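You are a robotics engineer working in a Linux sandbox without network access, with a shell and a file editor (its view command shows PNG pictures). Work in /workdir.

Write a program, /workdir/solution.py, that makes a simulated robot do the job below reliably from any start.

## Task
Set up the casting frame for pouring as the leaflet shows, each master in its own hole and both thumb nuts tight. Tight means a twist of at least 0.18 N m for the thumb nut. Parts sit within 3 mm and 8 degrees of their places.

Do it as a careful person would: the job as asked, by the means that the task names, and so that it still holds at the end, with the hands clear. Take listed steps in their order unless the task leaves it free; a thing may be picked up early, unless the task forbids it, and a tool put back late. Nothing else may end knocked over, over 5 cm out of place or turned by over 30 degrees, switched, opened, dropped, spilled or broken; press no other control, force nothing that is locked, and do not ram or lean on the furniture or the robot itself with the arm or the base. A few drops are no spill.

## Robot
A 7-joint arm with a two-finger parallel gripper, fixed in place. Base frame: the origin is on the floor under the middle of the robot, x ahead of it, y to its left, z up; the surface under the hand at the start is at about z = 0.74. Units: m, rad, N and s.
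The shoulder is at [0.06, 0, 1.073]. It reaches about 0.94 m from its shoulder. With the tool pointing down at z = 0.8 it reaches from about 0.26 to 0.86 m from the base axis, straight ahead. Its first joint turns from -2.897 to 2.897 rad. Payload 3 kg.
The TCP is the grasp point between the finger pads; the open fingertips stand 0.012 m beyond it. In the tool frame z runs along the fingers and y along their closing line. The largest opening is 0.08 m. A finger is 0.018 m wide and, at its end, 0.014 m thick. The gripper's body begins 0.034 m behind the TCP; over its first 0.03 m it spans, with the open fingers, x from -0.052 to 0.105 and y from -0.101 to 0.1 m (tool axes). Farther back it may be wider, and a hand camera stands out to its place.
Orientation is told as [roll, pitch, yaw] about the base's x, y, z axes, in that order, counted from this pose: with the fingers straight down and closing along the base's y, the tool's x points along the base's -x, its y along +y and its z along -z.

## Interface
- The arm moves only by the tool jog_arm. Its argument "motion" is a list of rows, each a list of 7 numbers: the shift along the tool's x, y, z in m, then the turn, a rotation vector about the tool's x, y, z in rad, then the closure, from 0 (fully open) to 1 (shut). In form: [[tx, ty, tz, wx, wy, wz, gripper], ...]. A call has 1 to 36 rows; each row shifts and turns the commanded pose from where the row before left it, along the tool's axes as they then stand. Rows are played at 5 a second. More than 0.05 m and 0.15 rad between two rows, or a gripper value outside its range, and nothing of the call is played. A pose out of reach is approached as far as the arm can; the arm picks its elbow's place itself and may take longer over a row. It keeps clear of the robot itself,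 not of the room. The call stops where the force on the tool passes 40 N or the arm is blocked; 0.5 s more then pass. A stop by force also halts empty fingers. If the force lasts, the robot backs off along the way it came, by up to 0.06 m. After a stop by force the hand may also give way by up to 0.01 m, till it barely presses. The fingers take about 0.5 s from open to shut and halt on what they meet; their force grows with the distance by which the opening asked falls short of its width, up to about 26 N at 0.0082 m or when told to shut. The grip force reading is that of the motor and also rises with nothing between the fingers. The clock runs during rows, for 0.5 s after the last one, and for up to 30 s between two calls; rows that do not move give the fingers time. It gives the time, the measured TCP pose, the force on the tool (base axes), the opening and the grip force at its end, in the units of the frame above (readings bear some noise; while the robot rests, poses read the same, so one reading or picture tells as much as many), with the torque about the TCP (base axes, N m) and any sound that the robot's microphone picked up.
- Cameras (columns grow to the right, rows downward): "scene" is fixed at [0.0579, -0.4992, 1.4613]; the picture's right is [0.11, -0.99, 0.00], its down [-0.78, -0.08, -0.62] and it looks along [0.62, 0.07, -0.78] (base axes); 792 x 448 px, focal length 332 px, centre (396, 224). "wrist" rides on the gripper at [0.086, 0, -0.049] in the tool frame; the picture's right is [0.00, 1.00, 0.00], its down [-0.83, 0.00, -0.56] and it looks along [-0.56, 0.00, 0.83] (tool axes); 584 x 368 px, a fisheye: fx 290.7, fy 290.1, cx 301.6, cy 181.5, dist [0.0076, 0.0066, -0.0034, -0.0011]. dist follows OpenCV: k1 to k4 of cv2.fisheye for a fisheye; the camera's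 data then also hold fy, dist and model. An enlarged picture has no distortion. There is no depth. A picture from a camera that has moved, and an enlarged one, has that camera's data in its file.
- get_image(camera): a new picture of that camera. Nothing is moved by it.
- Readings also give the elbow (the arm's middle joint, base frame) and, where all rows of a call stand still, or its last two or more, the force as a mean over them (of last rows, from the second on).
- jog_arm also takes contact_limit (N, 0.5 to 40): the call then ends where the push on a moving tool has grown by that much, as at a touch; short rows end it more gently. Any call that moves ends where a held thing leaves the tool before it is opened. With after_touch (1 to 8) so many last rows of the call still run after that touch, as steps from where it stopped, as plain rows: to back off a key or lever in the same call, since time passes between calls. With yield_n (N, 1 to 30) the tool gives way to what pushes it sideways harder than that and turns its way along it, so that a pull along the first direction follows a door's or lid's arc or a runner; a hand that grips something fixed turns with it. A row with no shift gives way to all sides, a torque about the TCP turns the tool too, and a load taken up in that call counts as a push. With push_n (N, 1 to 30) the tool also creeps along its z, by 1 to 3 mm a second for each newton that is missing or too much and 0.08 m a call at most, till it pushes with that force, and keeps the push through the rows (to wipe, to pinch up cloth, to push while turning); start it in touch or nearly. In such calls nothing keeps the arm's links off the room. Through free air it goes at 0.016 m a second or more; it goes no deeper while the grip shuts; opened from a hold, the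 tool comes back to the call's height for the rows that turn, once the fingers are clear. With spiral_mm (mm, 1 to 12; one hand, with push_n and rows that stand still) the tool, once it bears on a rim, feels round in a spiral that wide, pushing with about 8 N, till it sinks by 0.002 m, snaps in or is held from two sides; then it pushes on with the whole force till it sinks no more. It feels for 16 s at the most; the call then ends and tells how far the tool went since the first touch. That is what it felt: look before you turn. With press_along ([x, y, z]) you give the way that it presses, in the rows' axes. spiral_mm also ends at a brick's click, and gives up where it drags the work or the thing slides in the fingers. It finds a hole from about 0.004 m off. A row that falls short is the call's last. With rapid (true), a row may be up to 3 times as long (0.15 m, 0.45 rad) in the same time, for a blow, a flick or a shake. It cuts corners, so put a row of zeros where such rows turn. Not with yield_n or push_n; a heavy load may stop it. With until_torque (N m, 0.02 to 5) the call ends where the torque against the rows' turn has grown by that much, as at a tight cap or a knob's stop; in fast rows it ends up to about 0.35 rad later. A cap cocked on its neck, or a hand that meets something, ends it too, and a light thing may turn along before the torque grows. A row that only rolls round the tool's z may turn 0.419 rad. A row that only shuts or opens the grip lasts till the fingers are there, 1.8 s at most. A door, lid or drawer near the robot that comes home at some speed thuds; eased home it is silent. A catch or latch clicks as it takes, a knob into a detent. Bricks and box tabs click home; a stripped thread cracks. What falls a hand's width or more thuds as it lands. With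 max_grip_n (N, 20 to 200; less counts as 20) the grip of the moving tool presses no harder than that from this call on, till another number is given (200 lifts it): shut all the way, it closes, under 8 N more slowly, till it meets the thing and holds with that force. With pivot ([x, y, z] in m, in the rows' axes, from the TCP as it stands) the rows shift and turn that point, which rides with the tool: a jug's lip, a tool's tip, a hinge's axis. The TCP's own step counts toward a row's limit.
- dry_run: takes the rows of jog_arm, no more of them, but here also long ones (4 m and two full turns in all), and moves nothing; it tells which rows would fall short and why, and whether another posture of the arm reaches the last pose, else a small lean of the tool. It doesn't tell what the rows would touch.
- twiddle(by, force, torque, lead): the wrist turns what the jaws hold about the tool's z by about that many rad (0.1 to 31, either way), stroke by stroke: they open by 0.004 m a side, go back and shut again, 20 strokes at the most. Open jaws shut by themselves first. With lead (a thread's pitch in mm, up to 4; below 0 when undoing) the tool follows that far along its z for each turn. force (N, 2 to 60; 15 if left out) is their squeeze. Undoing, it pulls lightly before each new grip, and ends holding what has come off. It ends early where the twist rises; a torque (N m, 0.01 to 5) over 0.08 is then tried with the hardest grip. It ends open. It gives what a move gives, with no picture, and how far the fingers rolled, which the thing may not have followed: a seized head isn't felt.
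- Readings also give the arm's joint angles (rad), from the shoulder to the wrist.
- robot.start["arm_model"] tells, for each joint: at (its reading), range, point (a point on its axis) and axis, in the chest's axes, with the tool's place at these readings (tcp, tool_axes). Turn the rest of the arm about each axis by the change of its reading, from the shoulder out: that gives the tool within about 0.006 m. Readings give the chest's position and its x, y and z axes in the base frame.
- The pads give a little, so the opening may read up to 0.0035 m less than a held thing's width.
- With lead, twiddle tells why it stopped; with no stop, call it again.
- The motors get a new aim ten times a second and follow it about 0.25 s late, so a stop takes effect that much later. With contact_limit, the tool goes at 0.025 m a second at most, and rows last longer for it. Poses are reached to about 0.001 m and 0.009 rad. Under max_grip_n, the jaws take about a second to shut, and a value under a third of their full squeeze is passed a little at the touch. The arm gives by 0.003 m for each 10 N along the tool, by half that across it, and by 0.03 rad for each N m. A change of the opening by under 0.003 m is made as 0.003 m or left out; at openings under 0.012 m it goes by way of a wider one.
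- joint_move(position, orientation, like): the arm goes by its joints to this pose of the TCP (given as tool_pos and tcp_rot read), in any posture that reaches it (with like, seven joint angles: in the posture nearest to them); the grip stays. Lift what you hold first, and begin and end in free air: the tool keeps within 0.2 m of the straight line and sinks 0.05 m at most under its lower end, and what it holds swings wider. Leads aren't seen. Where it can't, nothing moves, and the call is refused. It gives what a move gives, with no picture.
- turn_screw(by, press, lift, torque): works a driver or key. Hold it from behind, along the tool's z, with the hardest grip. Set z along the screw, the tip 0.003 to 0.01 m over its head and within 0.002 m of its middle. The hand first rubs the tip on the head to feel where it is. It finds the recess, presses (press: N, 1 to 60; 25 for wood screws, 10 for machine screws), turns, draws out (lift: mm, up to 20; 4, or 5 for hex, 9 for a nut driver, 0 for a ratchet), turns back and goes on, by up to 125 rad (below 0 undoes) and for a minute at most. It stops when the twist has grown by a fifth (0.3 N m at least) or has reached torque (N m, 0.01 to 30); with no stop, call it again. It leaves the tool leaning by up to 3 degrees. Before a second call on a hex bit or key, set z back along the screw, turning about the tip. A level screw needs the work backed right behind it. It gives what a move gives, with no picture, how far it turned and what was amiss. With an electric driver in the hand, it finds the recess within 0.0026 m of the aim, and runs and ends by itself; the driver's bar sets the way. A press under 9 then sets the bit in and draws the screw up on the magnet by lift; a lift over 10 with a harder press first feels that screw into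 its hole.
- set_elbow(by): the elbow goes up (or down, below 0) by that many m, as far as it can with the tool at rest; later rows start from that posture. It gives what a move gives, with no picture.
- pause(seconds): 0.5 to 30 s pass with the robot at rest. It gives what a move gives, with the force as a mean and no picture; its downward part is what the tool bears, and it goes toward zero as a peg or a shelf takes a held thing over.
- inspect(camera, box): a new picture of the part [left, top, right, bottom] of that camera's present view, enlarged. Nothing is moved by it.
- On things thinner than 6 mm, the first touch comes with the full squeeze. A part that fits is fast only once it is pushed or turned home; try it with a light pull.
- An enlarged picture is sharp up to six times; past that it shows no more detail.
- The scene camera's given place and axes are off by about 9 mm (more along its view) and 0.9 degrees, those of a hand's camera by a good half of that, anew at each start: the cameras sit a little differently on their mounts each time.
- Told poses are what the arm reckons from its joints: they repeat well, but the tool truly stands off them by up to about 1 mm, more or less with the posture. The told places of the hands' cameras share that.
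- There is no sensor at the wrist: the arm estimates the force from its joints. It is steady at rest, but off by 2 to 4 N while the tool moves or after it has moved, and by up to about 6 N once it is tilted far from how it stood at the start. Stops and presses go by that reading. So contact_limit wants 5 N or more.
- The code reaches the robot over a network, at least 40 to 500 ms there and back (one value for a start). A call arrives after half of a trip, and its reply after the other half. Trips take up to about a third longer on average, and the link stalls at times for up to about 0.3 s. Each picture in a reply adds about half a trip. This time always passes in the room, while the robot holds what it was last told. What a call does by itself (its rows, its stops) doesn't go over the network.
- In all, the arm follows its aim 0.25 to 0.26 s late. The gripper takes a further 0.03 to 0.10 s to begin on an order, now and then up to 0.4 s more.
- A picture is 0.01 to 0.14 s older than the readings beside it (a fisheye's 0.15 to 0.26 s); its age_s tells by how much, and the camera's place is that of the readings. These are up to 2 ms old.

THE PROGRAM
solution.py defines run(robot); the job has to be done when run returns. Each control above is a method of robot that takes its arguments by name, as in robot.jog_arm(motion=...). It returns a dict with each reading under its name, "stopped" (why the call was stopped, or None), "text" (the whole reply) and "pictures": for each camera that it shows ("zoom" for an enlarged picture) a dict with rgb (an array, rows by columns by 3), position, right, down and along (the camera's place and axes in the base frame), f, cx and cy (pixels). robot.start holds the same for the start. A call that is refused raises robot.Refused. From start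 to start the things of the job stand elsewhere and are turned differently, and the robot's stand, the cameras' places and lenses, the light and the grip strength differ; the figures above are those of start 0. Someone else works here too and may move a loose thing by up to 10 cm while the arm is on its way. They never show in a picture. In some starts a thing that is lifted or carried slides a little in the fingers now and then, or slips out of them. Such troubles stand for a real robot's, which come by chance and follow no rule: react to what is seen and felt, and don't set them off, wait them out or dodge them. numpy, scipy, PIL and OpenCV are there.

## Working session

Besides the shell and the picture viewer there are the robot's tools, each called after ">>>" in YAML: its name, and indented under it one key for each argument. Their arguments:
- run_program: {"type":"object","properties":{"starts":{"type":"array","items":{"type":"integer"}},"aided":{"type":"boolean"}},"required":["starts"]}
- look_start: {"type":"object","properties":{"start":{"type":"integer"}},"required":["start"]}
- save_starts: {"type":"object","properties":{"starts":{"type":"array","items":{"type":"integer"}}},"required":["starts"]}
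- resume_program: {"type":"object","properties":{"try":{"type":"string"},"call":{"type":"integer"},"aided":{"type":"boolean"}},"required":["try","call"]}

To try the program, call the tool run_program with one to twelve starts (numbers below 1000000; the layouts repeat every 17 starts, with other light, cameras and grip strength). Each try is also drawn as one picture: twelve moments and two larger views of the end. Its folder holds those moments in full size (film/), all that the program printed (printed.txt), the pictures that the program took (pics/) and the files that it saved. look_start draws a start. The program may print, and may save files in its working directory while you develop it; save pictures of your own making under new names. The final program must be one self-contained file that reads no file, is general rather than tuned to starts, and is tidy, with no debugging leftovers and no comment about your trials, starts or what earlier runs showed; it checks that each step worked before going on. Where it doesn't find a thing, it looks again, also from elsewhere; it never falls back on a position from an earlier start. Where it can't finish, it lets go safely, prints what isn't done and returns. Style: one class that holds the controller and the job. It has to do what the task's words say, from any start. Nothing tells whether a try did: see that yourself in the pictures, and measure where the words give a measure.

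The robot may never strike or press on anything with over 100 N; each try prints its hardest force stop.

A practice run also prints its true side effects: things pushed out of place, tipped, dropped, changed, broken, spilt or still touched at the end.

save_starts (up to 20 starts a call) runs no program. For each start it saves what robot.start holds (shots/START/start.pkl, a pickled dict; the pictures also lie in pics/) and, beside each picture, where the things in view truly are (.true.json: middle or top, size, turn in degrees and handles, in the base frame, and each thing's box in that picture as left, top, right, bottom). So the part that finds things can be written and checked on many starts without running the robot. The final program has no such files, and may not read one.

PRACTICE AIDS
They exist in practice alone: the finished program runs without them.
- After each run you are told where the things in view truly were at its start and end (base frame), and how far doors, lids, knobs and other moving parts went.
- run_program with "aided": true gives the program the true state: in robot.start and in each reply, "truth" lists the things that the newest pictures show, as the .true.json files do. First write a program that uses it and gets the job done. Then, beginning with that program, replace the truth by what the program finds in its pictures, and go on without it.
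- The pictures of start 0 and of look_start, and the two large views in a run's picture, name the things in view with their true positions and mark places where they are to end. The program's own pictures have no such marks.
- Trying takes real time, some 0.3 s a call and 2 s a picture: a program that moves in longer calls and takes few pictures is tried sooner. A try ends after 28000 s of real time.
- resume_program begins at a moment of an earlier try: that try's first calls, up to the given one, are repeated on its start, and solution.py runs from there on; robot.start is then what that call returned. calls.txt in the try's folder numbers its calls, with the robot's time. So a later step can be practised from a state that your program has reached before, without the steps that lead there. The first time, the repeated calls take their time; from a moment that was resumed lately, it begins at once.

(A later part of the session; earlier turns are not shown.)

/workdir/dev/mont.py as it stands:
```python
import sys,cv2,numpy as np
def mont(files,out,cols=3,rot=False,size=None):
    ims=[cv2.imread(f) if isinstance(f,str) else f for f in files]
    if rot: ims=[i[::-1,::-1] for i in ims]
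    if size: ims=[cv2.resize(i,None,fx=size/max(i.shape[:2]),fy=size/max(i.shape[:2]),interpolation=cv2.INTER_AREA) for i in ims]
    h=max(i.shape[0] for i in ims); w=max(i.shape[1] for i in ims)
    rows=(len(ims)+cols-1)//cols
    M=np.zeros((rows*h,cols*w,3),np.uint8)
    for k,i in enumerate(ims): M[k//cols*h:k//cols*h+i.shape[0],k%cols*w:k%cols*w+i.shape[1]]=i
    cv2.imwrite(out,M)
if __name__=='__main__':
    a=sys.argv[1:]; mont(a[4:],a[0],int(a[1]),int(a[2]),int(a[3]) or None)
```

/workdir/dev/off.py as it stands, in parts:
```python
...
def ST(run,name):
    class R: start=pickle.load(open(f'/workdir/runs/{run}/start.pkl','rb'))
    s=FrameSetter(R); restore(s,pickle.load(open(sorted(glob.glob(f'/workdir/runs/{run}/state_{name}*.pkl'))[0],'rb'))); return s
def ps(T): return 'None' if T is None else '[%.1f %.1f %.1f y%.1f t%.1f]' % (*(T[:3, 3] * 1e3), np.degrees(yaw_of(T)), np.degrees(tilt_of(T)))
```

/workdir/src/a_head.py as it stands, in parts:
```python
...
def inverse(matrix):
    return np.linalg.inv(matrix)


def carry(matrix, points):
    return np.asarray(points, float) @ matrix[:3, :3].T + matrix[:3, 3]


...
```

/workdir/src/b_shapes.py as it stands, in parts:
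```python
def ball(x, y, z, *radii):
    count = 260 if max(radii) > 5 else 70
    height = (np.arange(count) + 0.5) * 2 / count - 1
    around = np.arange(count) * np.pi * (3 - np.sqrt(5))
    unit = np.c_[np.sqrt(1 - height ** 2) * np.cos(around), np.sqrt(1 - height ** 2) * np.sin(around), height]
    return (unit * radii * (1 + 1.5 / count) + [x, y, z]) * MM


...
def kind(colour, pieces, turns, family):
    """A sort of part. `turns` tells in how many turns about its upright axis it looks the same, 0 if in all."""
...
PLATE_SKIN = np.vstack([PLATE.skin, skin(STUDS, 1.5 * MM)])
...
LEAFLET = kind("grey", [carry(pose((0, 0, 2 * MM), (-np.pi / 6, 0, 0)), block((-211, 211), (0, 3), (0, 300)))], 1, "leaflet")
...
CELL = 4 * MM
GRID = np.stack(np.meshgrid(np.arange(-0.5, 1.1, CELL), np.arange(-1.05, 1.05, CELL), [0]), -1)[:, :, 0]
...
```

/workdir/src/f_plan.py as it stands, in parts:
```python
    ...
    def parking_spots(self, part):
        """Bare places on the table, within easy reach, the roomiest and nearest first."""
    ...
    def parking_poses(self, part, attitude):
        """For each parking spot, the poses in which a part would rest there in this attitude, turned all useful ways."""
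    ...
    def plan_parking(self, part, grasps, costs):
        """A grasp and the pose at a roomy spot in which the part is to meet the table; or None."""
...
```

```bash
cd /workdir; cat dev/harness.py; cat dev/off.py; cat dev/sh.py; cat dev/plans.py; cat dev/mk.sh; cat build.sh
```

```text
import pickle, time, sys, traceback, functools
LOG = open('log.txt', 'w'); DEPTH = [0]; COUNT = [0]; T0 = time.time()
np.set_printoptions(precision=1, suppress=True, linewidth=200)
def ps(T): return 'None' if T is None else '[%.1f %.1f %.1f y%.1f t%.1f]' % (*(T[:3, 3] * 1e3), np.degrees(yaw_of(T)), np.degrees(tilt_of(T)))
def log(s, *a): print('%6.1f #%d' % (s.reading.get('time_s', 0), s.robot.n), ' ' * DEPTH[0], *a, file=LOG, flush=True)
def state(s): return dict(mount=s.mount, gains=s.gains, table=s.table, plate=s.plate, leaflet=s.leaflet, offset=s.offset.copy(), closure=s.closure, in_hand=s.in_hand,
    held=None if s.held is None else [p is s.held for p in s.parts].index(True), parts=[{k: v for k, v in vars(p).items() if k != 'kind'} for p in s.parts], n=s.robot.n,
    gripped=s.gripped, contact=s.contact, plate_drawn=s.plate_drawn, unsure=s.unsure, tight=s.tight, reviewed=s.reviewed)
class Proxy:
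    def __init__(self, r): self.r = r; self.n = 0; self.start = r.start; self.Refused = r.Refused; self.truth = {}
    def __getattr__(self, k):
        def f(**kw):
            self.n += 1; out = getattr(self.r, k)(**kw); self.truth = out.get('truth', self.truth)
            if out.get('stopped') or 'until_torque' in kw or k in ('twiddle', 'set_elbow', 'joint_move') or out.get('sound') or 'sound' in out.get('text', ''):
                print('%6.1f #%d' % (out.get('time_s', 0), self.n), '      !', k, (out.get('stopped') or '')[:60], ' '.join(l for l in out['text'].split('\n') if l.split(':')[0] in ('fingers rolled', 'force', 'wrist_torque', 'width') or 'sound' in l or 'heard' in l or (k == 'joint_move' and 'joint' in l)), file=LOG, flush=True)
            return out
        return f
class Dev(FrameSetter):
    def snap(self, *a):
        v = super().snap(*a); COUNT[0] += 1; f = sys._getframe(1); tag = f.f_code.co_name
        while tag in ('look_from', 'close_ups', 'wrapped', '<listcomp>'): f = f.f_back; tag = f.f_code.co_name
        d = dict(vars(v)); d['maps'] = {}; d['rgb'] = cv2.imencode('.png', v.rgb)[1]; d['state'] = state(self); d['truth'] = self.robot.truth
        pickle.dump(d, open(f'v_{COUNT[0]:03d}_{tag.replace("_", "")}.pkl', 'wb')); v.id = COUNT[0]; return v
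def wrap_method(name, show):
    base = getattr(FrameSetter, name)
    def wrapped(s, *a, **k):
        if name in ('advance', 'empty_hand', 'plan_placing', 'tighten_nuts', 'review'): pickle.dump({**state(s), 'bare': s.bare, 'raised': s.raised}, open(f'state_{s.robot.n:04d}_{name}.pkl', 'wb'))
        if name in ('tighten_nuts', 'review', 'stand_clear'): log(s, '=====', name)
        if name in ('advance', 'twist_nut') and time.time() - T0 > BUDGET: raise Unfinished('the time for this trial is up')
        if name == 'advance': log(s, '=====', a[0].name, 'move', a[0].moves, [p is a[0] for p in s.parts].index(True), 'real %.0f' % (time.time() - T0))
        try: r = base(s, *a, **k)
        except Setback as e:
            if not getattr(e, 'seen', 0): log(s, 'SETBACK in', name, e); e.seen = 1
            raise
        t = show(s, r, *a, **k)
        if t is not None: log(s, name, t)
        return r
    setattr(Dev, name, wrapped)
def rel(s, p):
    if p.pose is None: return 'None'
    return ps(inverse(s.nearest_twin(p.kind, s.plate @ p.place, p.pose)) @ p.pose)
def grasp_text(g): return 'at %s pitch %.0f w %.1f' % (g.tool[:3, 3] * 1e3, np.degrees(np.arccos(min(1, -g.tool[2, 2]))), g.width * 1e3)
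def hand_text(s): return '%s %s' % (s.in_hand[:3, 3] * 1e3, np.degrees(turn_of(FINGERS_DOWN @ s.in_hand)))
def truth_text(s, p):
    c = carry(p.pose, p.kind.middle); T = [t for t in s.robot.truth or [] if p.name in t['name'].replace('locating', '')]
    if not T: return ''
    t = min(T, key=lambda t: norm(np.array(t['centre']) - c))
    return ' TRUE d%s tilt %s vs %.0f' % ((np.array(t['centre']) - c) @ s.tool()[:3, :3] * 1e3, t['tilt'], np.degrees(tilt_of(p.pose)))
def nut_truth(s): return ' TRUE ' + str([(t['name'][:5], t['foot_top_z'][0], t['tilt'], t['yaw']) for t in s.robot.truth or [] if t['name'] in ('thumb nut', 'clamp bar', 'casting plate')])
def final_truth(s): return ' '.join('%s %s' % (p.name, rel(s, p)) for p in s.parts if p.done and p.step > 1)
caller = lambda: sys._getframe(3).f_code.co_name
SHOW = dict(
    advance=lambda *a: None, tighten_nuts=lambda *a: None, review=lambda s, r: [p.name for p in s.parts if not p.done and p.step < s.reviewed + 1], stand_clear=lambda s, r: final_truth(s), empty_hand=lambda s, r, *a: '', rake=lambda s, r, t, p, o: '%s pull %s force %s' % (ps(t @ FINGERS_DOWN), p * 1e3, s.reading['force']),
    calibrate=lambda s, r, v: '%s n%d mount %s %s plate %s' % (r, len(v), s.mount[:3, 3] * 1e3, turn_of(s.mount) * 1e3, ps(s.plate)),
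    spot_parts=lambda s, r, v: 'v%d missing %s tilted %s' % (v[0].id, [p.name for p in s.parts if p.pose is None], [p.name + ps(p.pose) for p in s.parts if p.pose is not None and tilt_of(p.pose) > .12]),
    fit_anew=lambda s, r, sh, v, *a: None if caller() == 'spot_parts' else 'v%d %s %.2f' % (v[0].id, ps(r[0]), r[1]),
    fit=lambda s, r, sh, v, c, st, *a, **k: 'v%d %.2f moved %s' % (v[0].id, r[1], ps(inverse(st) @ r[0])) if caller() in ('pick', 'measure_held', 'track_plate', 'review', 'sight_nut') else None,
    fit_plate=lambda s, r, v, st, *a: 'v%d %.2f moved %s' % (v[0].id, r[1], ps(inverse(st) @ r[0])) if caller() == 'track_plate' else None,
    is_home=lambda s, r, p: '%s %s' % (r, rel(s, p)) if norm((s.plate @ p.place - p.pose)[:3, 3]) < .05 else None,
    plan_placing=lambda s, r, *a: r and '%s goal %s' % (grasp_text(r[0]), ps(r[1])), plan_parking=lambda s, r, p, *a: '%s %s' % (p.name, r and '%s goal %s' % (grasp_text(r[0]), ps(r[1]))),
    pick=lambda s, r, p, g: 'width %.1f force %s %s' % (s.reading['width'] * 1e3, s.reading['force'], hand_text(s)),
    measure_held=lambda s, r: hand_text(s) + truth_text(s, s.held),
    lower=lambda s, r, g, *a: '%s miss %s' % (r, (s.tool() - g)[:3, 3] * 1e3),
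    insert=lambda s, r, g: rel(s, s.held), set_down=lambda s, r, g: '', twist_nut=lambda s, r: r, sight_nut=lambda s, r, p: rel(s, p) + nut_truth(s), change_posture=lambda s, r, g: '',
    travel=lambda s, r, g: None if norm((s.tool() - g)[:3, 3]) < .003 else 'miss %s %s' % ((s.tool() - g)[:3, 3] * 1e3, s.reading['joint angles']),
    rise=lambda s, r, b: None if s.held is None else '%.1f' % (b * 1e3))
for name, show in SHOW.items():
    if hasattr(FrameSetter, name): wrap_method(name, show)
def restore(s, d):
    for k, v in d.items():
        if k not in ('parts', 'held', 'n'): setattr(s, k, v)
    for p, q in zip(s.parts, d['parts']): vars(p).update(q)
    s.held = None if d['held'] is None else s.parts[d['held']]
def run(robot):
    pickle.dump(dict(robot.start), open('start.pkl', 'wb'))
    s = Dev(Proxy(robot))
    try: main(s)
    except Exception: traceback.print_exc(file=LOG); LOG.flush(); raise
    pickle.dump({**state(s), 'bare': s.bare, 'raised': s.raised}, open('state_end.pkl', 'wb')); log(s, 'END real %.0f' % (time.time() - T0))
def main(s): s.work()
MOST_SETBACKS, MOST_MOVES = 7, 9
BUDGET = 3000
import os; os.environ['OPENBLAS_NUM_THREADS']='1'
import glob,pickle,time,sys
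exec(compile(''.join(open(f).read() for f in sorted(glob.glob('/workdir/src/*.py'))),'core','exec'),globals())
np.set_printoptions(precision=2,suppress=True,linewidth=180)
def V(run,tag):
    out=[]
    for f in sorted(glob.glob(f'/workdir/runs/{run}/v_*_{tag}.pkl')):
        d=pickle.load(open(f,'rb')); d['rgb']=cv2.imdecode(d['rgb'],1); d['maps']={}; d['file']=f; out.append(SimpleNamespace(**d))
    return out
def S(run):
    class R: start=pickle.load(open(f'/workdir/runs/{run}/start.pkl','rb'))
    s=FrameSetter(R); s.balance(V(run,'survey')); s.truth=pickle.load(open(f'/workdir/runs/{run}/truth.pkl','rb')); return s
def tpose(t): return upright((*t['centre'][:2],t['foot_top_z'][0]),np.radians(t['yaw']))
def cal(run):
    s=S(run); s.plate=tpose([t for t in s.truth if 'plate' in t['name']][0]); s.true_plate=s.plate; s.ok=s.calibrate(V(run,'plate')); return s
def kindname(t):
    n=t['name']; return 'cone' if 'cone' in n else n.replace(' master','')
def draw(s,v,shape,T,col=(0,255,255),im=None):
    im=np.ascontiguousarray(v.rgb[...,::-1]) if im is None else im
    for q in s.outline(v,shape.pieces if hasattr(shape,'pieces') else shape,T)[2]: cv2.circle(im,tuple(map(int,np.round(q*4))),3,col,-1,shift=2)
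    return im
from mont import mont
def restore(s,d):
    for k,v in d.items():
        if k not in('parts','held','n'): setattr(s,k,v)
    for p,q in zip(s.parts,d['parts']): vars(p).update(q)
    s.held=None if d['held'] is None else s.parts[d['held']]
def L(run,n):
    """setter in the state of picture n, and that view"""
    class R: start=pickle.load(open(f'/workdir/runs/{run}/start.pkl','rb'))
    f=glob.glob(f'/workdir/runs/{run}/v_{n:03d}_*.pkl')[0]; d=pickle.load(open(f,'rb')); d['rgb']=cv2.imdecode(d['rgb'],1); d['maps']={}; d['id']=n; d['tag']=f.split('_')[-1][:-4]
    s=FrameSetter(R); restore(s,d['state']); return s,SimpleNamespace(**d)
def ST(run,name):
    class R: start=pickle.load(open(f'/workdir/runs/{run}/start.pkl','rb'))
    s=FrameSetter(R); restore(s,pickle.load(open(sorted(glob.glob(f'/workdir/runs/{run}/state_{name}*.pkl'))[0],'rb'))); return s
def ps(T): return 'None' if T is None else '[%.1f %.1f %.1f y%.1f t%.1f]' % (*(T[:3, 3] * 1e3), np.degrees(yaw_of(T)), np.degrees(tilt_of(T)))
# sh.py run cols size n... : pictures with the believed poses drawn in
from off import *
a=sys.argv[1:]; ims=[]
for n in a[3:]:
    s,v=L(a[0],int(n)); im=np.ascontiguousarray(v.rgb[...,::-1])
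    for p in s.parts:
        T=v.tool@s.in_hand if p is s.held else p.pose
        if T is not None: draw(s,v,p.kind,T,(0,255,255) if p is not s.held else (255,0,255),im)
    im=np.ascontiguousarray(im[::-1,::-1]); cv2.putText(im,f'{n} {v.tag}',(5,25),0,0.9,(255,255,255),2); ims.append(im)
mont(ims,'../m.png',int(a[1]),False,int(a[2]) or None)
PLANS = {5: dict(skip=('master',), drop={8: 6, 10: 4, 12: 5, 13: 5}, tighten=False), 9: dict(skip=('master',), drop={8: 3, 11: 7, 12: 8, 14: 7}, tighten=False)}
cd /workdir; cat dev/layouts.py dev/plans.py dev/x_exp.py > dev/x_all.py; ./build.sh dev dev/x_all.py; date
#!/bin/sh
# ./build.sh final | dev [extra.py]
cd /workdir
if [ "$1" = final ]; then cat src/*.py > solution.py; else cat src/*.py dev/harness.py $2 > solution.py; fi
python3 -m py_compile solution.py && wc -l solution.py
```

```bash
cd /workdir; cut -c1-200 runs/021_start5/log.txt | grep -v " lower False\| fit v\|fit_plate\|empty_hand" | head -150
```

```text
   0.0 #0  EXP 5 namespace(skip=('master',), drop={8: 6, 10: 4, 12: 5, 13: 5}, tighten=False, over=0.0)
  46.1 #22  calibrate True n8 mount [2.2 1.9 3.3] [2.6 5.4 3.5] plate [661.8 12.2 740.2 y-89.6 t0.0]
  76.7 #42  spot_parts v11 missing [] tilted ['rabbit[760.7 -174.6 741.6 y-91.5 t26.2]']
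  76.7 #42  ===== long wall move 0 8 real 83
 121.2 #48  fit_anew v21 [705.5 319.4 746.7 y77.0 t0.1] 0.87
 121.2 #48  plan_placing at [ 0.  0. 68.] pitch 0 w 6.0 goal [706.1 11.7 749.0 y90.3 t0.0]
 139.6 #58  pick width 5.8 force [0.1, 0.2, -1.7] [ 0.1  0.  68.6] [ 0.  0. -0.]
 139.6 #58  DROPPING long wall in row 6
 145.6 #60  SETBACK in advance the long wall slipped out of the fingers
 184.8 #82  spot_parts v25 missing [] tilted ['long wall[724.4 246.8 750.0 y72.8 t84.4]']
 184.8 #82  ===== long wall move 1 8 real 155
 219.3 #88  fit_anew v35 [725.9 247.0 747.8 y73.3 t83.9] 0.89
 219.3 #88  plan_parking long wall None
 240.7 #97  rake [810.0 222.0 755.2 y-16.7 t0.0] pull [-18.2   5.5   0. ] force [0.1, 2.2, -2.1]
 275.8 #119  spot_parts v38 missing [] tilted ['long wall[713.6 249.4 743.2 y73.4 t90.0]']
 275.8 #119  ===== long wall move 2 8 real 226
 314.2 #125  fit_anew v48 [714.2 250.0 743.3 y73.3 t89.8] 0.86
 314.2 #125  plan_parking long wall None
 328.3 #131  fit_anew v51 [775.1 149.3 740.4 y6.8 t0.0] 0.83
 328.3 #131  plan_parking thumb nut at [ 0.3 -0.2 17. ] pitch 0 w 29.9 goal [412.0 338.0 740.2 y90.0 t0.0]
 349.6 #141  pick width 29.4 force [0.1, 0.9, -2.2] [ 0.3 -0.  16.9] [-0.1 -0.1 30. ]
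 355.7 #143  measure_held [ 0.1  0.4 16.7] [-0.2 -0.7 30. ] TRUE d[ 0.7 -0.6  0.6] tilt 0 vs 1
 363.7 #147       ! jog_arm stopped in row 7: the force on the tool changed by as much a force: [0.1, 1.6, -0.1] wrist_torque: [-0.19, -0.03, 0.09] width: 0.0294
 369.4 #150  set_down 
 369.4 #150  ===== long wall move 3 8 real 276
 383.4 #156  fit_anew v56 [714.3 250.1 743.3 y73.3 t89.9] 0.89
 383.4 #156  plan_parking long wall None
 383.4 #156  SETBACK in advance there is no way to grasp the long wall
 420.2 #178  spot_parts v59 missing [] tilted ['long wall[713.6 249.4 743.2 y73.3 t90.0]', 'thumb nut[412.2 332.7 746.2 y-164.4 t22.4]']
 420.2 #178  ===== long wall move 4 8 real 321
 451.8 #184  fit_anew v69 [714.3 250.1 743.3 y73.3 t89.9] 0.88
 451.8 #184  plan_parking long wall None
 451.8 #184  SETBACK in advance there is no way to grasp the long wall
 488.1 #206  spot_parts v72 missing [] tilted ['long wall[713.5 249.6 743.2 y73.3 t90.0]', 'thumb nut[412.7 333.4 745.9 y-164.0 t20.3]']
 488.1 #206  ===== long wall move 0 9 real 378
 516.3 #207  travel miss [ 2.9  0.6 -0.8] [0.206, 0.562, 0.325, 1.646, -0.297, 1.035, -0.85]
 524.6 #212  fit_anew v82 [658.9 330.1 746.7 y77.0 t0.2] 0.87
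 524.6 #212  plan_placing at [ 0.  0. 68.] pitch 0 w 6.0 goal [615.1 11.4 749.0 y90.4 t0.0]
 545.9 #222  pick width 5.8 force [1.2, 0.8, -0.8] [ 0.4 -0.  68. ] [-0.   0.5 -0. ]
 550.6 #224  measure_held [-0.2  0.2 68.2] [-0.  -0.1 -0. ] TRUE d[ 1.  -0.7  3.4] tilt 0 vs 0
 559.2 #230  measure_held [-0.2  0.1 68.2] [-0.  -0.1  0. ] TRUE d[ 1.2 -0.3  2.9] tilt 0 vs 0
 566.8 #234       ! jog_arm stopped in row 11: the force on the tool changed by as much  force: [-0.8, 1.6, 0.9] wrist_torque: [-0.15, -0.06, 0.06] width: 0.0054
 568.1 #235  rise 13.7
 571.3 #238  measure_held [-0.1  0.2 68.2] [0. 0. 0.] TRUE d[ 0.1 -0.6  3.3] tilt 0 vs 0
 578.5 #242       ! jog_arm stopped in row 10: the force on the tool changed by as much  force: [1.3, 0.8, -1.0] wrist_torque: [-0.27, 0.13, 0.04] width: 0.0054
 579.9 #243  rise 13.7
 582.9 #246  measure_held [-0.1  0.2 68.2] [0. 0. 0.] TRUE d[ 0.4 -0.3  3.1] tilt 0 vs 0
 590.4 #250       ! jog_arm stopped in row 12: the force on the tool changed by as much  force: [0.2, 0.9, 0.4] wrist_torque: [-0.15, -0.15, 0.08] width: 0.0054
 591.8 #251  rise 13.7
 594.6 #254  measure_held [-0.2  0.2 68.2] [ 0. -0.  0.] TRUE d[ 1.  -0.2  3.5] tilt 0 vs 0
 602.0 #258       ! jog_arm stopped in row 11: the force on the tool changed by as much  force: [-0.6, 0.8, 1.6] wrist_torque: [0.16, 0.02, 0.11] width: 0.0054
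 603.3 #259  rise 13.8
 606.4 #262  measure_held [-0.1  0.2 68.2] [ 0. -0.  0.] TRUE d[ 0.4 -0.3  3.1] tilt 0 vs 0
 613.9 #266       ! jog_arm stopped in row 11: the force on the tool changed by as much  force: [0.7, -0.9, -1.0] wrist_torque: [-0.03, -0.11, -0.09] width: 0.0054
 615.2 #267  rise 13.7
 618.2 #270  measure_held [-0.   0.2 68.2] [-0.   0.1  0. ] TRUE d[ 0.9 -0.1  3.3] tilt 0 vs 0
 625.6 #274       ! jog_arm stopped in row 10: the force on the tool changed by as much  force: [-0.8, 1.2, 2.6] wrist_torque: [-0.23, -0.06, 0.02] width: 0.0054
 627.0 #275  rise 13.6
 629.9 #278  measure_held [-0.   0.2 68.2] [ 0.   0.1 -0. ] TRUE d[0.4 0.1 2.9] tilt 1 vs 0
 637.6 #282       ! jog_arm stopped in row 11: the force on the tool changed by as much  force: [-0.3, 0.8, -1.1] wrist_torque: [-0.24, -0.01, 0.09] width: 0.0054
 638.9 #283  rise 13.6
 642.1 #286  measure_held [-0.1  0.2 68.2] [ 0.   0.1 -0. ] TRUE d[ 0.6 -0.1  3.5] tilt 0 vs 0
 649.8 #290       ! jog_arm stopped in row 11: the force on the tool changed by as much  force: [-1.9, 0.9, -0.8] wrist_torque: [-0.55, -0.15, 0.06] width: 0.0054
 651.1 #291  rise 13.8
 654.3 #294  measure_held [-0.1  0.2 68.2] [0. 0. 0.] TRUE d[ 0.1 -0.4  3.5] tilt 0 vs 0
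 661.6 #298       ! jog_arm stopped in row 11: the force on the tool changed by as much  force: [1.2, 1.4, 1.0] wrist_torque: [-0.02, -0.14, 0.1] width: 0.0054
 663.0 #299  rise 13.6
 666.2 #302  measure_held [-0.2  0.2 68.2] [ 0. -0. -0.] TRUE d[ 0.5 -0.6  3.3] tilt 1 vs 0
 672.5 #306       ! jog_arm stopped in row 6: the force on the tool changed by as much a force: [-2.5, 0.5, 0.6] wrist_torque: [0.01, -0.12, 0.08] width: 0.0054
 673.6 #307  rise 6.6
 673.6 #307  SETBACK in insert the long wall does not go home
 676.3 #308  plan_parking long wall at [-0.1 -0.2 68.2] pitch 0 w 7.4 goal [444.0 478.0 740.2 y75.0 t0.0]
 681.4 #310  measure_held [-0.2  0.2 68.2] [ 0.  -0.1 -0.1] TRUE d[ 0.9 -0.3  3. ] tilt 1 vs 0
 688.9 #314       ! jog_arm stopped in row 5: the force on the tool changed by as much a force: [-0.8, 1.5, 0.9] wrist_torque: [-0.24, -0.1, -0.07] width: 0.0054
 693.6 #317  set_down 
 728.5 #338  spot_parts v109 missing [] tilted ['long wall[713.5 249.3 743.2 y73.3 t90.0]', 'long wall[700.1 235.5 775.0 y72.8 t89.6]', 'thumb nut[412.1 332.6 746.2 y-164.9 t22.5]']
 728.5 #338  ===== long wall move 1 9 real 576
 766.5 #344  fit_anew v119 [707.7 231.0 755.3 y74.0 t95.8] 0.36
 766.5 #344  SETBACK in advance the long wall is not where it was
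 801.5 #366  spot_parts v122 missing [] tilted ['long wall[713.7 249.4 743.2 y73.3 t90.0]', 'long wall[700.5 235.5 774.7 y72.7 t89.6]', 'thumb nut[412.6 332.9 745.8 y-152.1 t18.8]']
 801.5 #366  ===== long wall move 2 9 real 640
 840.6 #372  fit_anew v132 [769.8 208.6 769.9 y72.1 t90.7] 0.33
 840.6 #372  SETBACK in advance the long wall is not where it was
 875.9 #394  spot_parts v135 missing [] tilted ['long wall[713.8 249.5 743.2 y73.3 t90.0]', 'long wall[701.0 235.7 774.2 y72.4 t89.1]', 'thumb nut[412.0 333.3 745.3 y-146.1 t17.0]']
 875.9 #394  ===== long wall move 3 9 real 706
 919.1 #400  fit_anew v145 [702.9 229.6 771.7 y72.4 t89.2] 0.32
 919.1 #400  SETBACK in advance the long wall is not where it was
 954.4 #422  spot_parts v148 missing [] tilted ['long wall[713.7 249.2 743.2 y73.4 t90.0]', 'long wall[700.7 235.6 773.8 y72.4 t88.3]', 'thumb nut[412.1 333.0 745.1 y-160.1 t20.6]']
 954.4 #422  ===== long wall move 4 9 real 766
 991.5 #428  fit_anew v158 [769.3 208.6 769.9 y72.0 t90.5] 0.33
 991.5 #428  SETBACK in advance the long wall is not where it was
1026.8 #450  spot_parts v161 missing [] tilted ['long wall[713.4 249.4 743.2 y73.2 t90.0]', 'long wall[700.0 235.4 774.9 y72.6 t89.0]', 'thumb nut[412.2 332.3 747.0 y-163.5 t22.8]']
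1026.8 #450  ===== long wall move 5 9 real 829
1069.5 #456  fit_anew v171 [702.8 229.7 771.6 y72.4 t89.5] 0.32
1069.5 #456  SETBACK in advance the long wall is not where it was
1104.6 #478  spot_parts v174 missing [] tilted ['long wall[713.6 249.4 743.2 y73.3 t90.0]', 'long wall[699.7 235.2 775.4 y72.6 t88.6]', 'thumb nut[408.1 336.5 743.8 y102.7 t27.4]']
1104.6 #478  ===== long wall move 6 9 real 888
1142.7 #484  fit_anew v184 [769.5 208.6 770.0 y72.0 t90.7] 0.32
1142.7 #484  SETBACK in advance the long wall is not where it was
1151.3 #487  travel miss [ 2.7 -0.8  1.4] [-0.672, 0.105, -0.024, 2.169, -0.002, 1.082, 0.002]
1177.4 #506  spot_parts v187 missing [] tilted ['long wall[713.5 249.5 743.2 y73.3 t90.0]', 'long wall[699.7 235.1 775.6 y72.7 t88.5]', 'thumb nut[408.2 335.6 744.0 y101.1 t28.3]']
1177.4 #506  ===== long wall move 7 9 real 948
1217.9 #512  fit_anew v197 [769.3 208.4 770.5 y72.0 t90.9] 0.32
1217.9 #512  SETBACK in advance the long wall is not where it was
1253.4 #534  spot_parts v200 missing [] tilted ['cone[699.5 -251.4 741.8 y-28.5 t8.2]', 'long wall[713.5 249.3 743.2 y73.3 t90.0]', 'long wall[700.1 235.3 774.8 y72.6 t89.0]', 'thumb nut[412.5 332.6 7
1253.4 #534  ===== long wall move 8 9 real 1007
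1290.4 #540  fit_anew v210 [769.4 208.8 770.1 y72.0 t90.7] 0.32
1290.4 #540  SETBACK in advance the long wall is not where it was
1325.2 #562  spot_parts v213 missing [] tilted ['long wall[713.6 249.2 743.2 y73.4 t90.0]', 'long wall[700.3 235.1 774.8 y72.4 t88.4]', 'thumb nut[412.3 333.1 744.9 y-170.2 t22.7]']
1325.2 #562  ===== long wall move 9 9 real 1070
1367.5 #568  fit_anew v223 [769.6 208.7 769.3 y72.1 t90.7] 0.33
1367.5 #568  SETBACK in advance the long wall is not where it was
1402.8 #590  spot_parts v226 missing [] tilted ['long wall[713.6 249.1 743.2 y73.3 t90.0]', 'long wall[699.6 234.9 774.8 y72.5 t87.9]', 'thumb nut[408.5 336.0 743.8 y103.9 t24.6]']
1402.8 #590  ===== long wall move 10 9 real 1130
1441.3 #596  fit_anew v236 [701.3 228.9 777.4 y72.3 t88.6] 0.32
1441.3 #596  SETBACK in advance the long wall is not where it was
1476.2 #618  spot_parts v239 missing [] tilted ['long wall[713.5 249.4 743.2 y73.2 t90.0]', 'thumb nut[408.2 335.5 744.3 y109.2 t25.8]']
1476.2 #618  ===== long wall move 11 9 real 1192
1519.1 #624  fit_anew v249 [714.7 237.2 743.4 y73.1 t1.9] 0.31
1519.1 #624  SETBACK in advance the long wall is not where it was
1554.2 #646  spot_parts v252 missing ['long wall'] tilted ['long wall[713.5 249.4 743.2 y73.3 t90.0]', 'thumb nut[408.9 335.8 743.2 y113.8 t20.8]']
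1614.8 #666  spot_parts v252 missing [] tilted ['cone[702.1 -253.8 744.2 y-108.5 t23.5]', 'long wall[713.2 249.2 743.2 y73.4 t90.0]', 'thumb nut[408.7 335.8 743.7 y105.3 t23.0]']
1614.8 #666  ===== review
1657.1 #672  review ['cone', 'mushroom', 'penguin', 'pawn', 'cone', 'rabbit', 'owl', 'cat']
1657.1 #672  ===== short wall move 0 10 real 1344
1669.5 #678  fit_anew v275 [565.1 351.4 746.1 y77.1 t0.2] 0.88
1669.5 #678  plan_placing at [36.  0. 68.] pitch 0 w 6.0 goal [662.4 -67.5 749.0 y0.4 t0.0]
1687.5 #688  pick width 5.4 force [1.0, 1.7, -2.1] [35.9  0.  68.8] [ 0.  -0.1  0. ]
1687.5 #688  DROPPING short wall in row 4
1692.7 #690  SETBACK in advance the short wall slipped out of the fingers
1702.4 #693  travel miss [-0.3 -0.4  3.7] [-1.021, 0.099, 0.328, 2.178, -0.038, 1.086, 0.028]
1732.0 #712  spot_parts v279 missing [] tilted ['cone[699.7 -251.6 741.8 y9.8 t9.2]', 'long wall[713.4 249.4 743.2 y73.3 t90.0]', 'short wall[592.5 305.1 760.7 y-102.5 t9.3]', 'thumb nut[408.9 334.5 7
1732.0 #712  ===== short wall move 1 10 real 1425
1775.8 #718  fit_anew v289 [592.4 305.7 760.1 y-102.5 t9.5] 0.94
1775.8 #718  plan_placing at [45.  0. 68.] pitch 0 w 6.0 goal [660.9 -67.6 749.0 y-179.7 t0.0]
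1796.8 #728  pick width 4.8 force [-0.7, 0.9, -1.1] [-45.1  -0.   68.6] [  -0.3   -0.  -180. ]
1801.3 #730  measure_held [-44.8   0.   68.8] [  -0.6   -0.1 -179.9] TRUE d[ 3.6 -0.6 11.1] tilt 1 vs 0
1807.8 #735  measure_held [-44.9   0.1  68.8] [  -0.6   -0.  -179.9] TRUE d[ 3.8 -0.5 11.8] tilt 1 vs 0
1825.2 #740       ! jog_arm stopped in row 20: the force on the tool changed by as much  force: [0.1, 2.3, 2.8] wrist_torque: [-0.39, 0.24, 0.18] width: 0.0048
1827.3 #741  rise 69.1
1830.3 #744  measure_held [-44.8   0.2  68.8] [  -0.6   -0.  -179.9] TRUE d[ 4.3 -0.5 12. ] tilt 1 vs 0
1847.7 #749       ! jog_arm stopped in row 20: the force on the tool changed by as much  force: [-0.3, 0.5, 1.0] wrist_torque: [-0.11, -0.08, 0.16] width: 0.0048
1849.9 #750  rise 69.3
1853.0 #753  measure_held [-44.9   0.2  68.8] [  -0.6    0.  -179.9] TRUE d[ 3.6  0.2 11.7] tilt 0 vs 0
1870.6 #758       ! jog_arm stopped in row 21: the force on the tool changed by as much  force: [-1.5, 1.2, -0.6] wrist_torque: [-0.18, -0.25, 0.04] width: 0.0048
1872.7 #759  rise 69.4
1875.7 #762  measure_held [-44.8   0.3  68.8] [  -0.6    0.1 -179.9] TRUE d[ 4.3 -0.  11.4] tilt 1 vs 0
1887.0 #766       ! jog_arm stopped in row 32: the held thing left the tool; the command force: [1.1, 2.0, 0.5] wrist_torque: [-0.2, 0.08, 0.22] width: 0.0
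1887.0 #766  SETBACK in insert the short wall slipped out of the fingers
1920.9 #788  spot_parts v303 missing [] tilted ['long wall[713.4 249.3 743.2 y73.3 t90.0]', 'thumb nut[411.5 332.1 746.9 y-176.9 t20.7]']
```

```bash
cd /workdir/dev; python3 sh.py 021_start5 2 0 86 88 293 295; cp ../m.png ../m1.png; python3 sh.py 021_start9 2 0 125 127 129 131; cut -c1-200 ../runs/021_start9/log.txt | grep -v " lower False\| fit v\|fit_plate\|empty_hand" | tail -60
```

```text
 513.1 #282  is_home True [0.1 0.2 -0.1 y0.3 t0.1]
 513.1 #282  review ['cone', 'mushroom', 'penguin', 'pawn', 'cone', 'rabbit', 'owl', 'cat']
 513.1 #282  ===== clamp bar move 0 12 real 406
 525.2 #288  fit_anew v99 [715.3 -423.4 738.5 y-90.0 t0.0] 0.85
 525.2 #288  plan_placing at [-30.    0.   13.5] pitch 0 w 20.0 goal [700.0 -127.3 819.4 y94.4 t0.0]
 538.0 #298  pick width 19.7 force [0.9, 1.1, -3.0] [-29.5   0.   14. ] [0.  0.6 0. ]
 538.0 #298  DROPPING clamp bar in row 8
 543.6 #300  SETBACK in advance the clamp bar slipped out of the fingers
 569.4 #322  spot_parts v103 missing [] tilted ['clamp bar[714.1 -367.2 736.7 y98.0 t12.3]']
 569.4 #322  ===== clamp bar move 1 12 real 458
 596.0 #328  fit_anew v113 [713.7 -367.0 737.8 y98.0 t5.0] 0.73
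 596.0 #328  plan_parking clamp bar None
 605.6 #334  fit_anew v116 [761.0 -447.8 738.8 y-136.0 t0.0] 0.95
 605.6 #334  plan_parking penguin at [-0.2 -0.3 30. ] pitch 12 w 30.4 goal [432.0 -546.0 738.6 y-135.0 t0.0]
 624.3 #344  pick width 29.3 force [0.8, 0.8, -2.6] [ 5.3 -0.2 28.8] [ -9.5   9.4 -89.4]
 628.9 #346  measure_held [ 5.7  0.4 28.8] [ -9.7   9.5 -89.8]
 636.2 #351       ! jog_arm stopped in row 7: the force on the tool changed by as much a force: [0.9, -1.6, -1.4] wrist_torque: [0.14, -0.17, 0.0] width: 0.0293
 641.0 #354  set_down 
 641.0 #354  ===== clamp bar move 2 12 real 498
 653.0 #360  fit_anew v121 [713.0 -367.1 738.6 y98.0 t0.0] 0.84
 653.0 #360  plan_placing at [ 0.   0.  13.5] pitch 0 w 20.0 goal [699.3 -127.4 819.4 y-85.4 t0.0]
 666.7 #370  pick width 19.7 force [-1.1, -0.1, -3.8] [ 0.2 -0.  13.1] [ -0.2   0.  180. ]
 673.9 #372  measure_held [ 0.2  0.1 13.1] [ -0.    0.  179.9] TRUE d[-4.4  0.6 -1.7] tilt 180 vs 0
 679.4 #378  measure_held [ 0.2  0.1 13.1] [ -0.1   0.  179.9] TRUE d[-3.9  0.5 -1.4] tilt 180 vs 0
 684.0 #382       ! jog_arm stopped in row 7: the force on the tool changed by as much a force: [-1.1, 1.2, -1.2] wrist_torque: [-0.38, -0.12, 0.11] width: 0.0197
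 684.8 #383  rise 9.3
 687.2 #386  measure_held [ 0.3  0.1 13.1] [  0.2   0.  179.9] TRUE d[-3.3  0.2 -1.7] tilt 180 vs 0
 691.8 #390       ! jog_arm stopped in row 7: the force on the tool changed by as much a force: [-0.3, -0.6, -1.3] wrist_torque: [-0.03, -0.11, 0.15] width: 0.0197
 692.6 #391  rise 9.3
 695.0 #394  measure_held [ 0.2  0.1 13.1] [ -0.1   0.  180. ] TRUE d[-3.6  0.9 -1. ] tilt 180 vs 0
 699.9 #398       ! jog_arm stopped in row 7: the force on the tool changed by as much a force: [0.3, 0.8, -1.4] wrist_torque: [-0.04, -0.02, 0.11] width: 0.0197
 700.6 #399  rise 9.1
 703.0 #402  measure_held [ 0.2  0.1 13. ] [ -0.2   0.  180. ] TRUE d[-4.2  0.7 -1.8] tilt 180 vs 0
 707.6 #406       ! jog_arm stopped in row 7: the force on the tool changed by as much a force: [-0.1, -0.4, -2.4] wrist_torque: [-0.05, 0.02, 0.12] width: 0.0197
 708.4 #407  rise 9.2
 710.7 #410  measure_held [ 0.2  0.1 13.1] [  0.   0. 180.] TRUE d[-3.5  0.4 -0.8] tilt 180 vs 0
 715.3 #414       ! jog_arm stopped in row 6: the force on the tool changed by as much a force: [-0.6, -0.8, -1.4] wrist_torque: [0.17, -0.09, 0.14] width: 0.0197
 716.2 #415  rise 9.4
 718.6 #418  measure_held [ 0.3  0.1 13.1] [  0.1   0.  179.9] TRUE d[-3.7  0.1 -1.4] tilt 180 vs 0
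 723.1 #422       ! jog_arm stopped in row 6: the force on the tool changed by as much a force: [-1.3, 0.7, 0.3] wrist_torque: [-0.19, -0.21, 0.17] width: 0.0197
 723.8 #423  rise 9.2
 726.2 #426  measure_held [ 0.3  0.1 13. ] [  0.1   0.  179.9] TRUE d[-4.4  1.  -1.3] tilt 180 vs 0
 730.7 #430       ! jog_arm stopped in row 6: the force on the tool changed by as much a force: [-1.5, 0.0, -0.9] wrist_torque: [-0.03, -0.13, 0.11] width: 0.0197
 731.5 #431  rise 9.2
 733.8 #434  measure_held [ 0.3  0.1 13. ] [  0.1   0.  179.9] TRUE d[-3.7  0.9 -1.3] tilt 180 vs 0
 738.6 #438       ! jog_arm stopped in row 8: the force on the tool changed by as much a force: [0.4, 1.0, -1.9] wrist_torque: [-0.3, 0.01, 0.04] width: 0.0197
 739.3 #439  rise 9.5
 741.9 #442  measure_held [ 0.2  0.1 13. ] [  0.    0.  179.9] TRUE d[-3.6  0.7 -1.7] tilt 180 vs 0
 746.5 #446       ! jog_arm stopped in row 7: the force on the tool changed by as much a force: [-0.5, 0.3, -0.9] wrist_torque: [-0.11, -0.2, 0.09] width: 0.0197
 747.2 #447  rise 9.4
 749.6 #450  measure_held [ 0.2  0.1 13. ] [  0.   0. 180.] TRUE d[-3.8  0.4 -1.4] tilt 179 vs 0
 754.2 #454       ! jog_arm stopped in row 6: the force on the tool changed by as much a force: [-1.0, -0.3, 0.3] wrist_torque: [0.19, -0.16, 0.07] width: 0.0197
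 754.9 #455  rise 9.3
 754.9 #455  SETBACK in insert the clamp bar does not go home
 756.1 #456  plan_parking clamp bar None
 756.1 #456  ===== stand_clear
 757.2 #457  plan_parking clamp bar None
 760.4 #458       ! jog_arm stopped in row 12: the force on the tool changed by as much  force: [-0.1, 0.8, -0.6] wrist_torque: [-0.05, -0.16, 0.14] width: 0.0197
 764.2 #460  stand_clear long wall [0.1 -0.2 0.3 y0.1 t0.2] long wall [-0.8 -0.3 0.5 y-0.1 t0.1] short wall [-0.4 -0.3 -0.2 y0.3 t0.9] short wall [0.1 0.2 -0.1 y0.3 t0.1]
 764.2 #460  END real 609
```

View /workdir/m1.png

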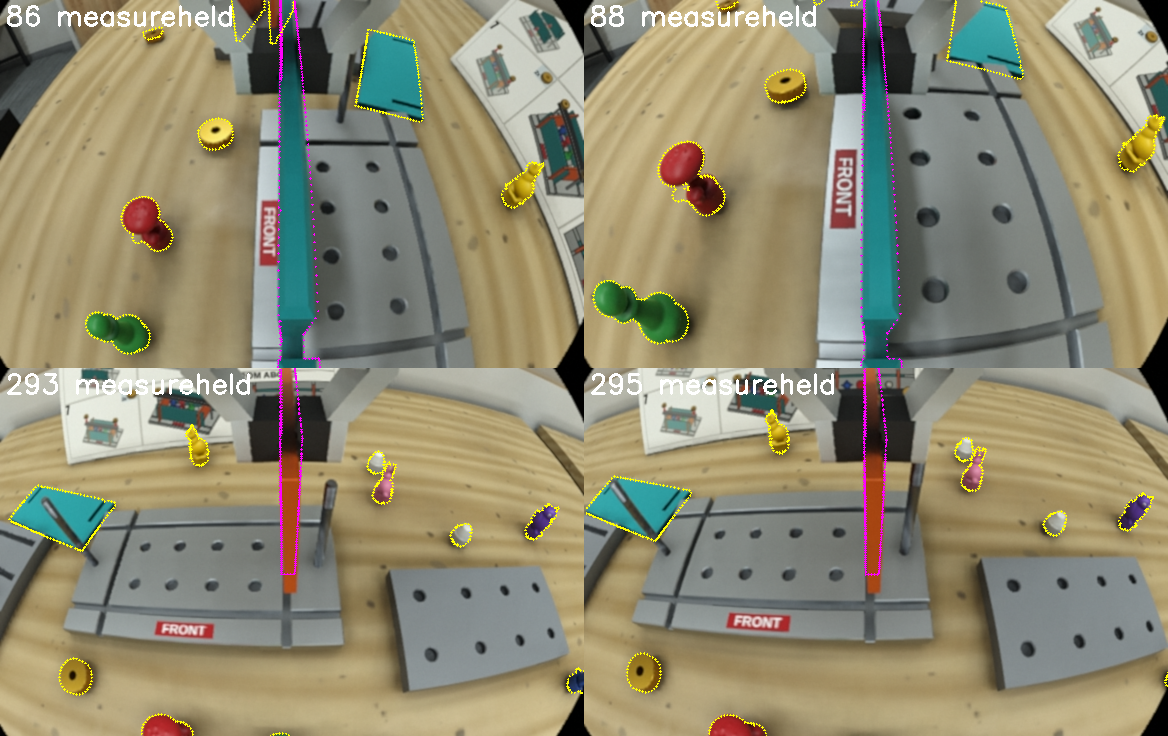

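View /workdir/m.png

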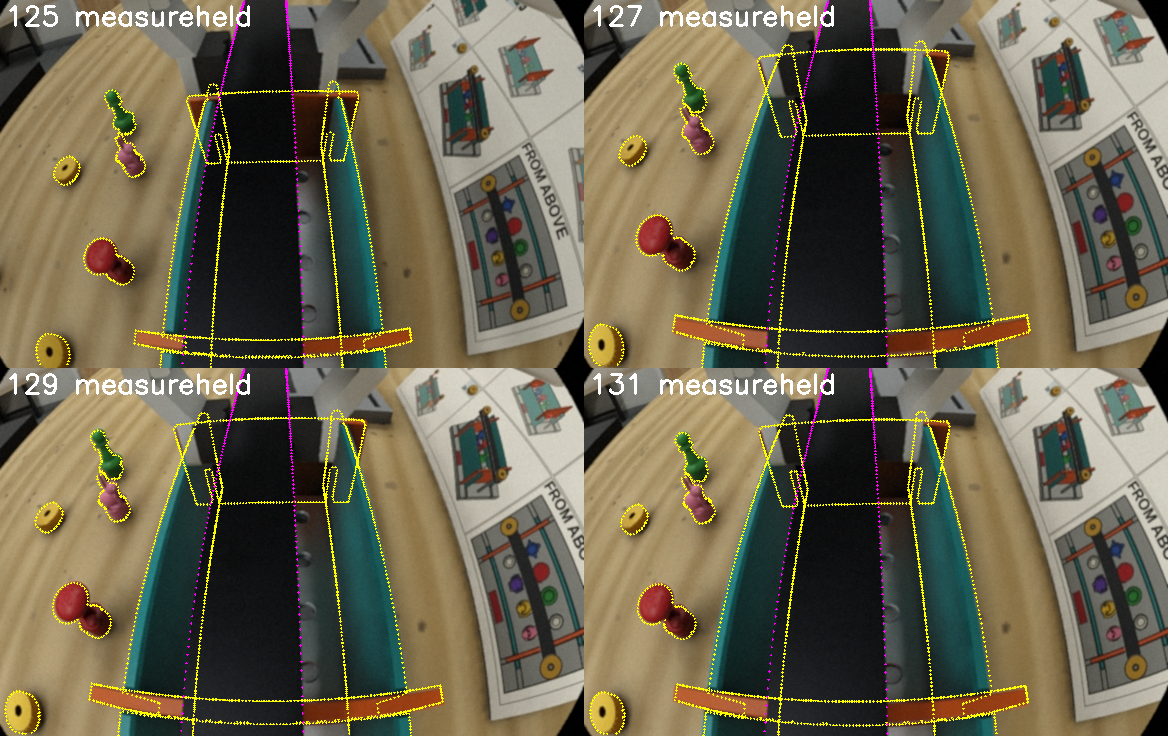

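```bash
cd /workdir/dev; ls ../runs/021_start9/state_* | tail -5; ls ../runs/021_start5/state_* | head -20; cat t43.py; cat > t50.py <<'E'
from off import *
def top(s,extra=()):
    im=np.zeros(GRID.shape[:2]+(3,),np.uint8); im[s.bare>0]=(90,140,170); im[s.raised>0]=(128,128,128)
    im=cv2.resize(im,None,fx=2,fy=2,interpolation=0)
    def dots(P,c):
        q=np.round((P-GRID[0,0])[:,:2]/CELL*2).astype(int); q=q[(q>=0).all(1)&(q[:,0]<im.shape[1])&(q[:,1]<im.shape[0])]; im[q[:,1],q[:,0]]=c
    dots(carry(s.plate,PLATE_SKIN),(200,200,200)); dots(carry(s.leaflet,LEAFLET.skin),(255,255,255))
    for p in s.parts:
        if p.pose is not None: dots(carry(p.pose,p.kind.skin),(0,0,255) if p is not s.held else (255,0,255))
    for P,c in extra: dots(P,c)
    return im[::-1]
if __name__=='__main__':
    s=ST('021_start9','0455'); p=s.held
    spots=s.parking_spots(p); print(np.array(spots)*1e3)
    t=time.time()
    for poses,relief in s.parking_poses(p,np.eye(4)): print(len(poses),ps(poses[0]))
    grasp=SimpleNamespace(tool=inverse(s.in_hand),contact=s.contact,width=0.0217)
    print(s.plan_parking(p,[grasp],np.zeros(1)), ps(p.pose))
    cv2.imwrite('../m.png',top(s,[(ball(*(q*1e3),6),(0,255,0)) for q in spots]))
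E
python3 t50.py
```

```text
../runs/021_start9/state_0354_advance.pkl
../runs/021_start9/state_0360_plan_placing.pkl
../runs/021_start9/state_0455_empty_hand.pkl
../runs/021_start9/state_0456_empty_hand.pkl
../runs/021_start9/state_end.pkl
../runs/021_start5/state_0000_empty_hand.pkl
../runs/021_start5/state_0042_advance.pkl
../runs/021_start5/state_0048_plan_placing.pkl
../runs/021_start5/state_0060_empty_hand.pkl
../runs/021_start5/state_0082_advance.pkl
../runs/021_start5/state_0088_plan_placing.pkl
../runs/021_start5/state_0097_empty_hand.pkl
../runs/021_start5/state_0119_advance.pkl
../runs/021_start5/state_0125_plan_placing.pkl
../runs/021_start5/state_0150_advance.pkl
../runs/021_start5/state_0156_empty_hand.pkl
../runs/021_start5/state_0156_plan_placing.pkl
../runs/021_start5/state_0178_advance.pkl
../runs/021_start5/state_0184_empty_hand.pkl
../runs/021_start5/state_0184_plan_placing.pkl
../runs/021_start5/state_0206_advance.pkl
../runs/021_start5/state_0212_plan_placing.pkl
../runs/021_start5/state_0307_empty_hand.pkl
../runs/021_start5/state_0338_advance.pkl
../runs/021_start5/state_0344_empty_hand.pkl
# t43.py run:first_survey_pic:name ... : survey offline, then plan for the loose parts of that name
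from off import *
ims=[]
def topview(s,p,tools,pull=None):
    c=carry(p.pose,p.kind.middle); o,m=s.relief(c,margins=(1,1)); im=cv2.applyColorMap(np.uint8(np.clip((m[0]-s.table)*2500,0,255)),cv2.COLORMAP_BONE)
    px=lambda q: tuple(np.round((q-o)[:2]*1e3).astype(int).tolist())
    for q in carry(p.pose,p.kind.skin[::23]): cv2.circle(im,px(q),0,(0,200,0),-1)
    for t,op in tools:
        for q in carry(t,(HAND+op*HAND_TRAVEL)[:2*len(FINGER)+500:3]): cv2.circle(im,px(q),0,(0,0,255),-1)
        if pull is not None: cv2.arrowedLine(im,px(t[:3,3]),px(t[:3,3]+pull),(0,255,255),2)
    return np.ascontiguousarray(im.transpose(1,0,2)[::-1,::-1])
def plan(s,p):
    t0=time.time(); costs=s.grasp_costs(p); r=s.plan_placing(p,costs); print(' ',p.name,ps(p.pose),'grasps',np.isfinite(costs).sum(),end=' ')
    if r: print('place',r[0].contact*1e3); return topview(s,p,[(p.pose@r[0].tool,r[0].width)])
    r=s.plan_parking(p,s.grasps(p),costs)
    if r: print('park',r[0].contact*1e3,ps(r[1]),'%.0fs'%(time.time()-t0)); return topview(s,p,[(p.pose@r[0].tool,r[0].width)])
    r=s.plan_raking(p); print('rake',r and (ps(r[0]@FINGERS_DOWN),r[1]*1e3,r[2]),'%.0fs'%(time.time()-t0))
    return topview(s,p,[(r[0],r[2])] if r else [],r and r[1])
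if __name__=='__main__':
  for a in sys.argv[1:]:
    run,n0,name=a.split(':'); n0=int(n0); print(a)
    s,_=L(run,n0+9); vs=[L(run,i)[1] for i in range(n0,n0+10)]; s.held=None; s.balance(vs)
    s.follow_plate(vs); s.map_table(vs); s.spot_parts(vs)
    for p in s.parts:
        if name in p.name and not p.done and p.pose is not None: p.tried=[]; ims.append(plan(s,p))
  mont(ims,'../m.png',3,False,500)
[[492. 218.   0.]
 [488. 298.   0.]
 [516. 138.   0.]
 [516. 374.   0.]
 [416. 334.   0.]
 [368. 398.   0.]
 [588. 414.   0.]
 [448. 418.   0.]]
22 [492.0 218.0 738.6 y0.0 t0.0]
22 [488.0 298.0 738.6 y0.0 t0.0]
16 [516.0 138.0 738.6 y45.0 t0.0]
24 [516.0 374.0 738.6 y0.0 t0.0]
24 [416.0 334.0 738.6 y0.0 t0.0]
16 [368.0 398.0 738.6 y30.0 t0.0]
22 [588.0 414.0 738.6 y0.0 t0.0]
18 [448.0 418.0 738.6 y0.0 t0.0]
None [700.5 -125.1 854.7 y-85.2 t0.2]
```

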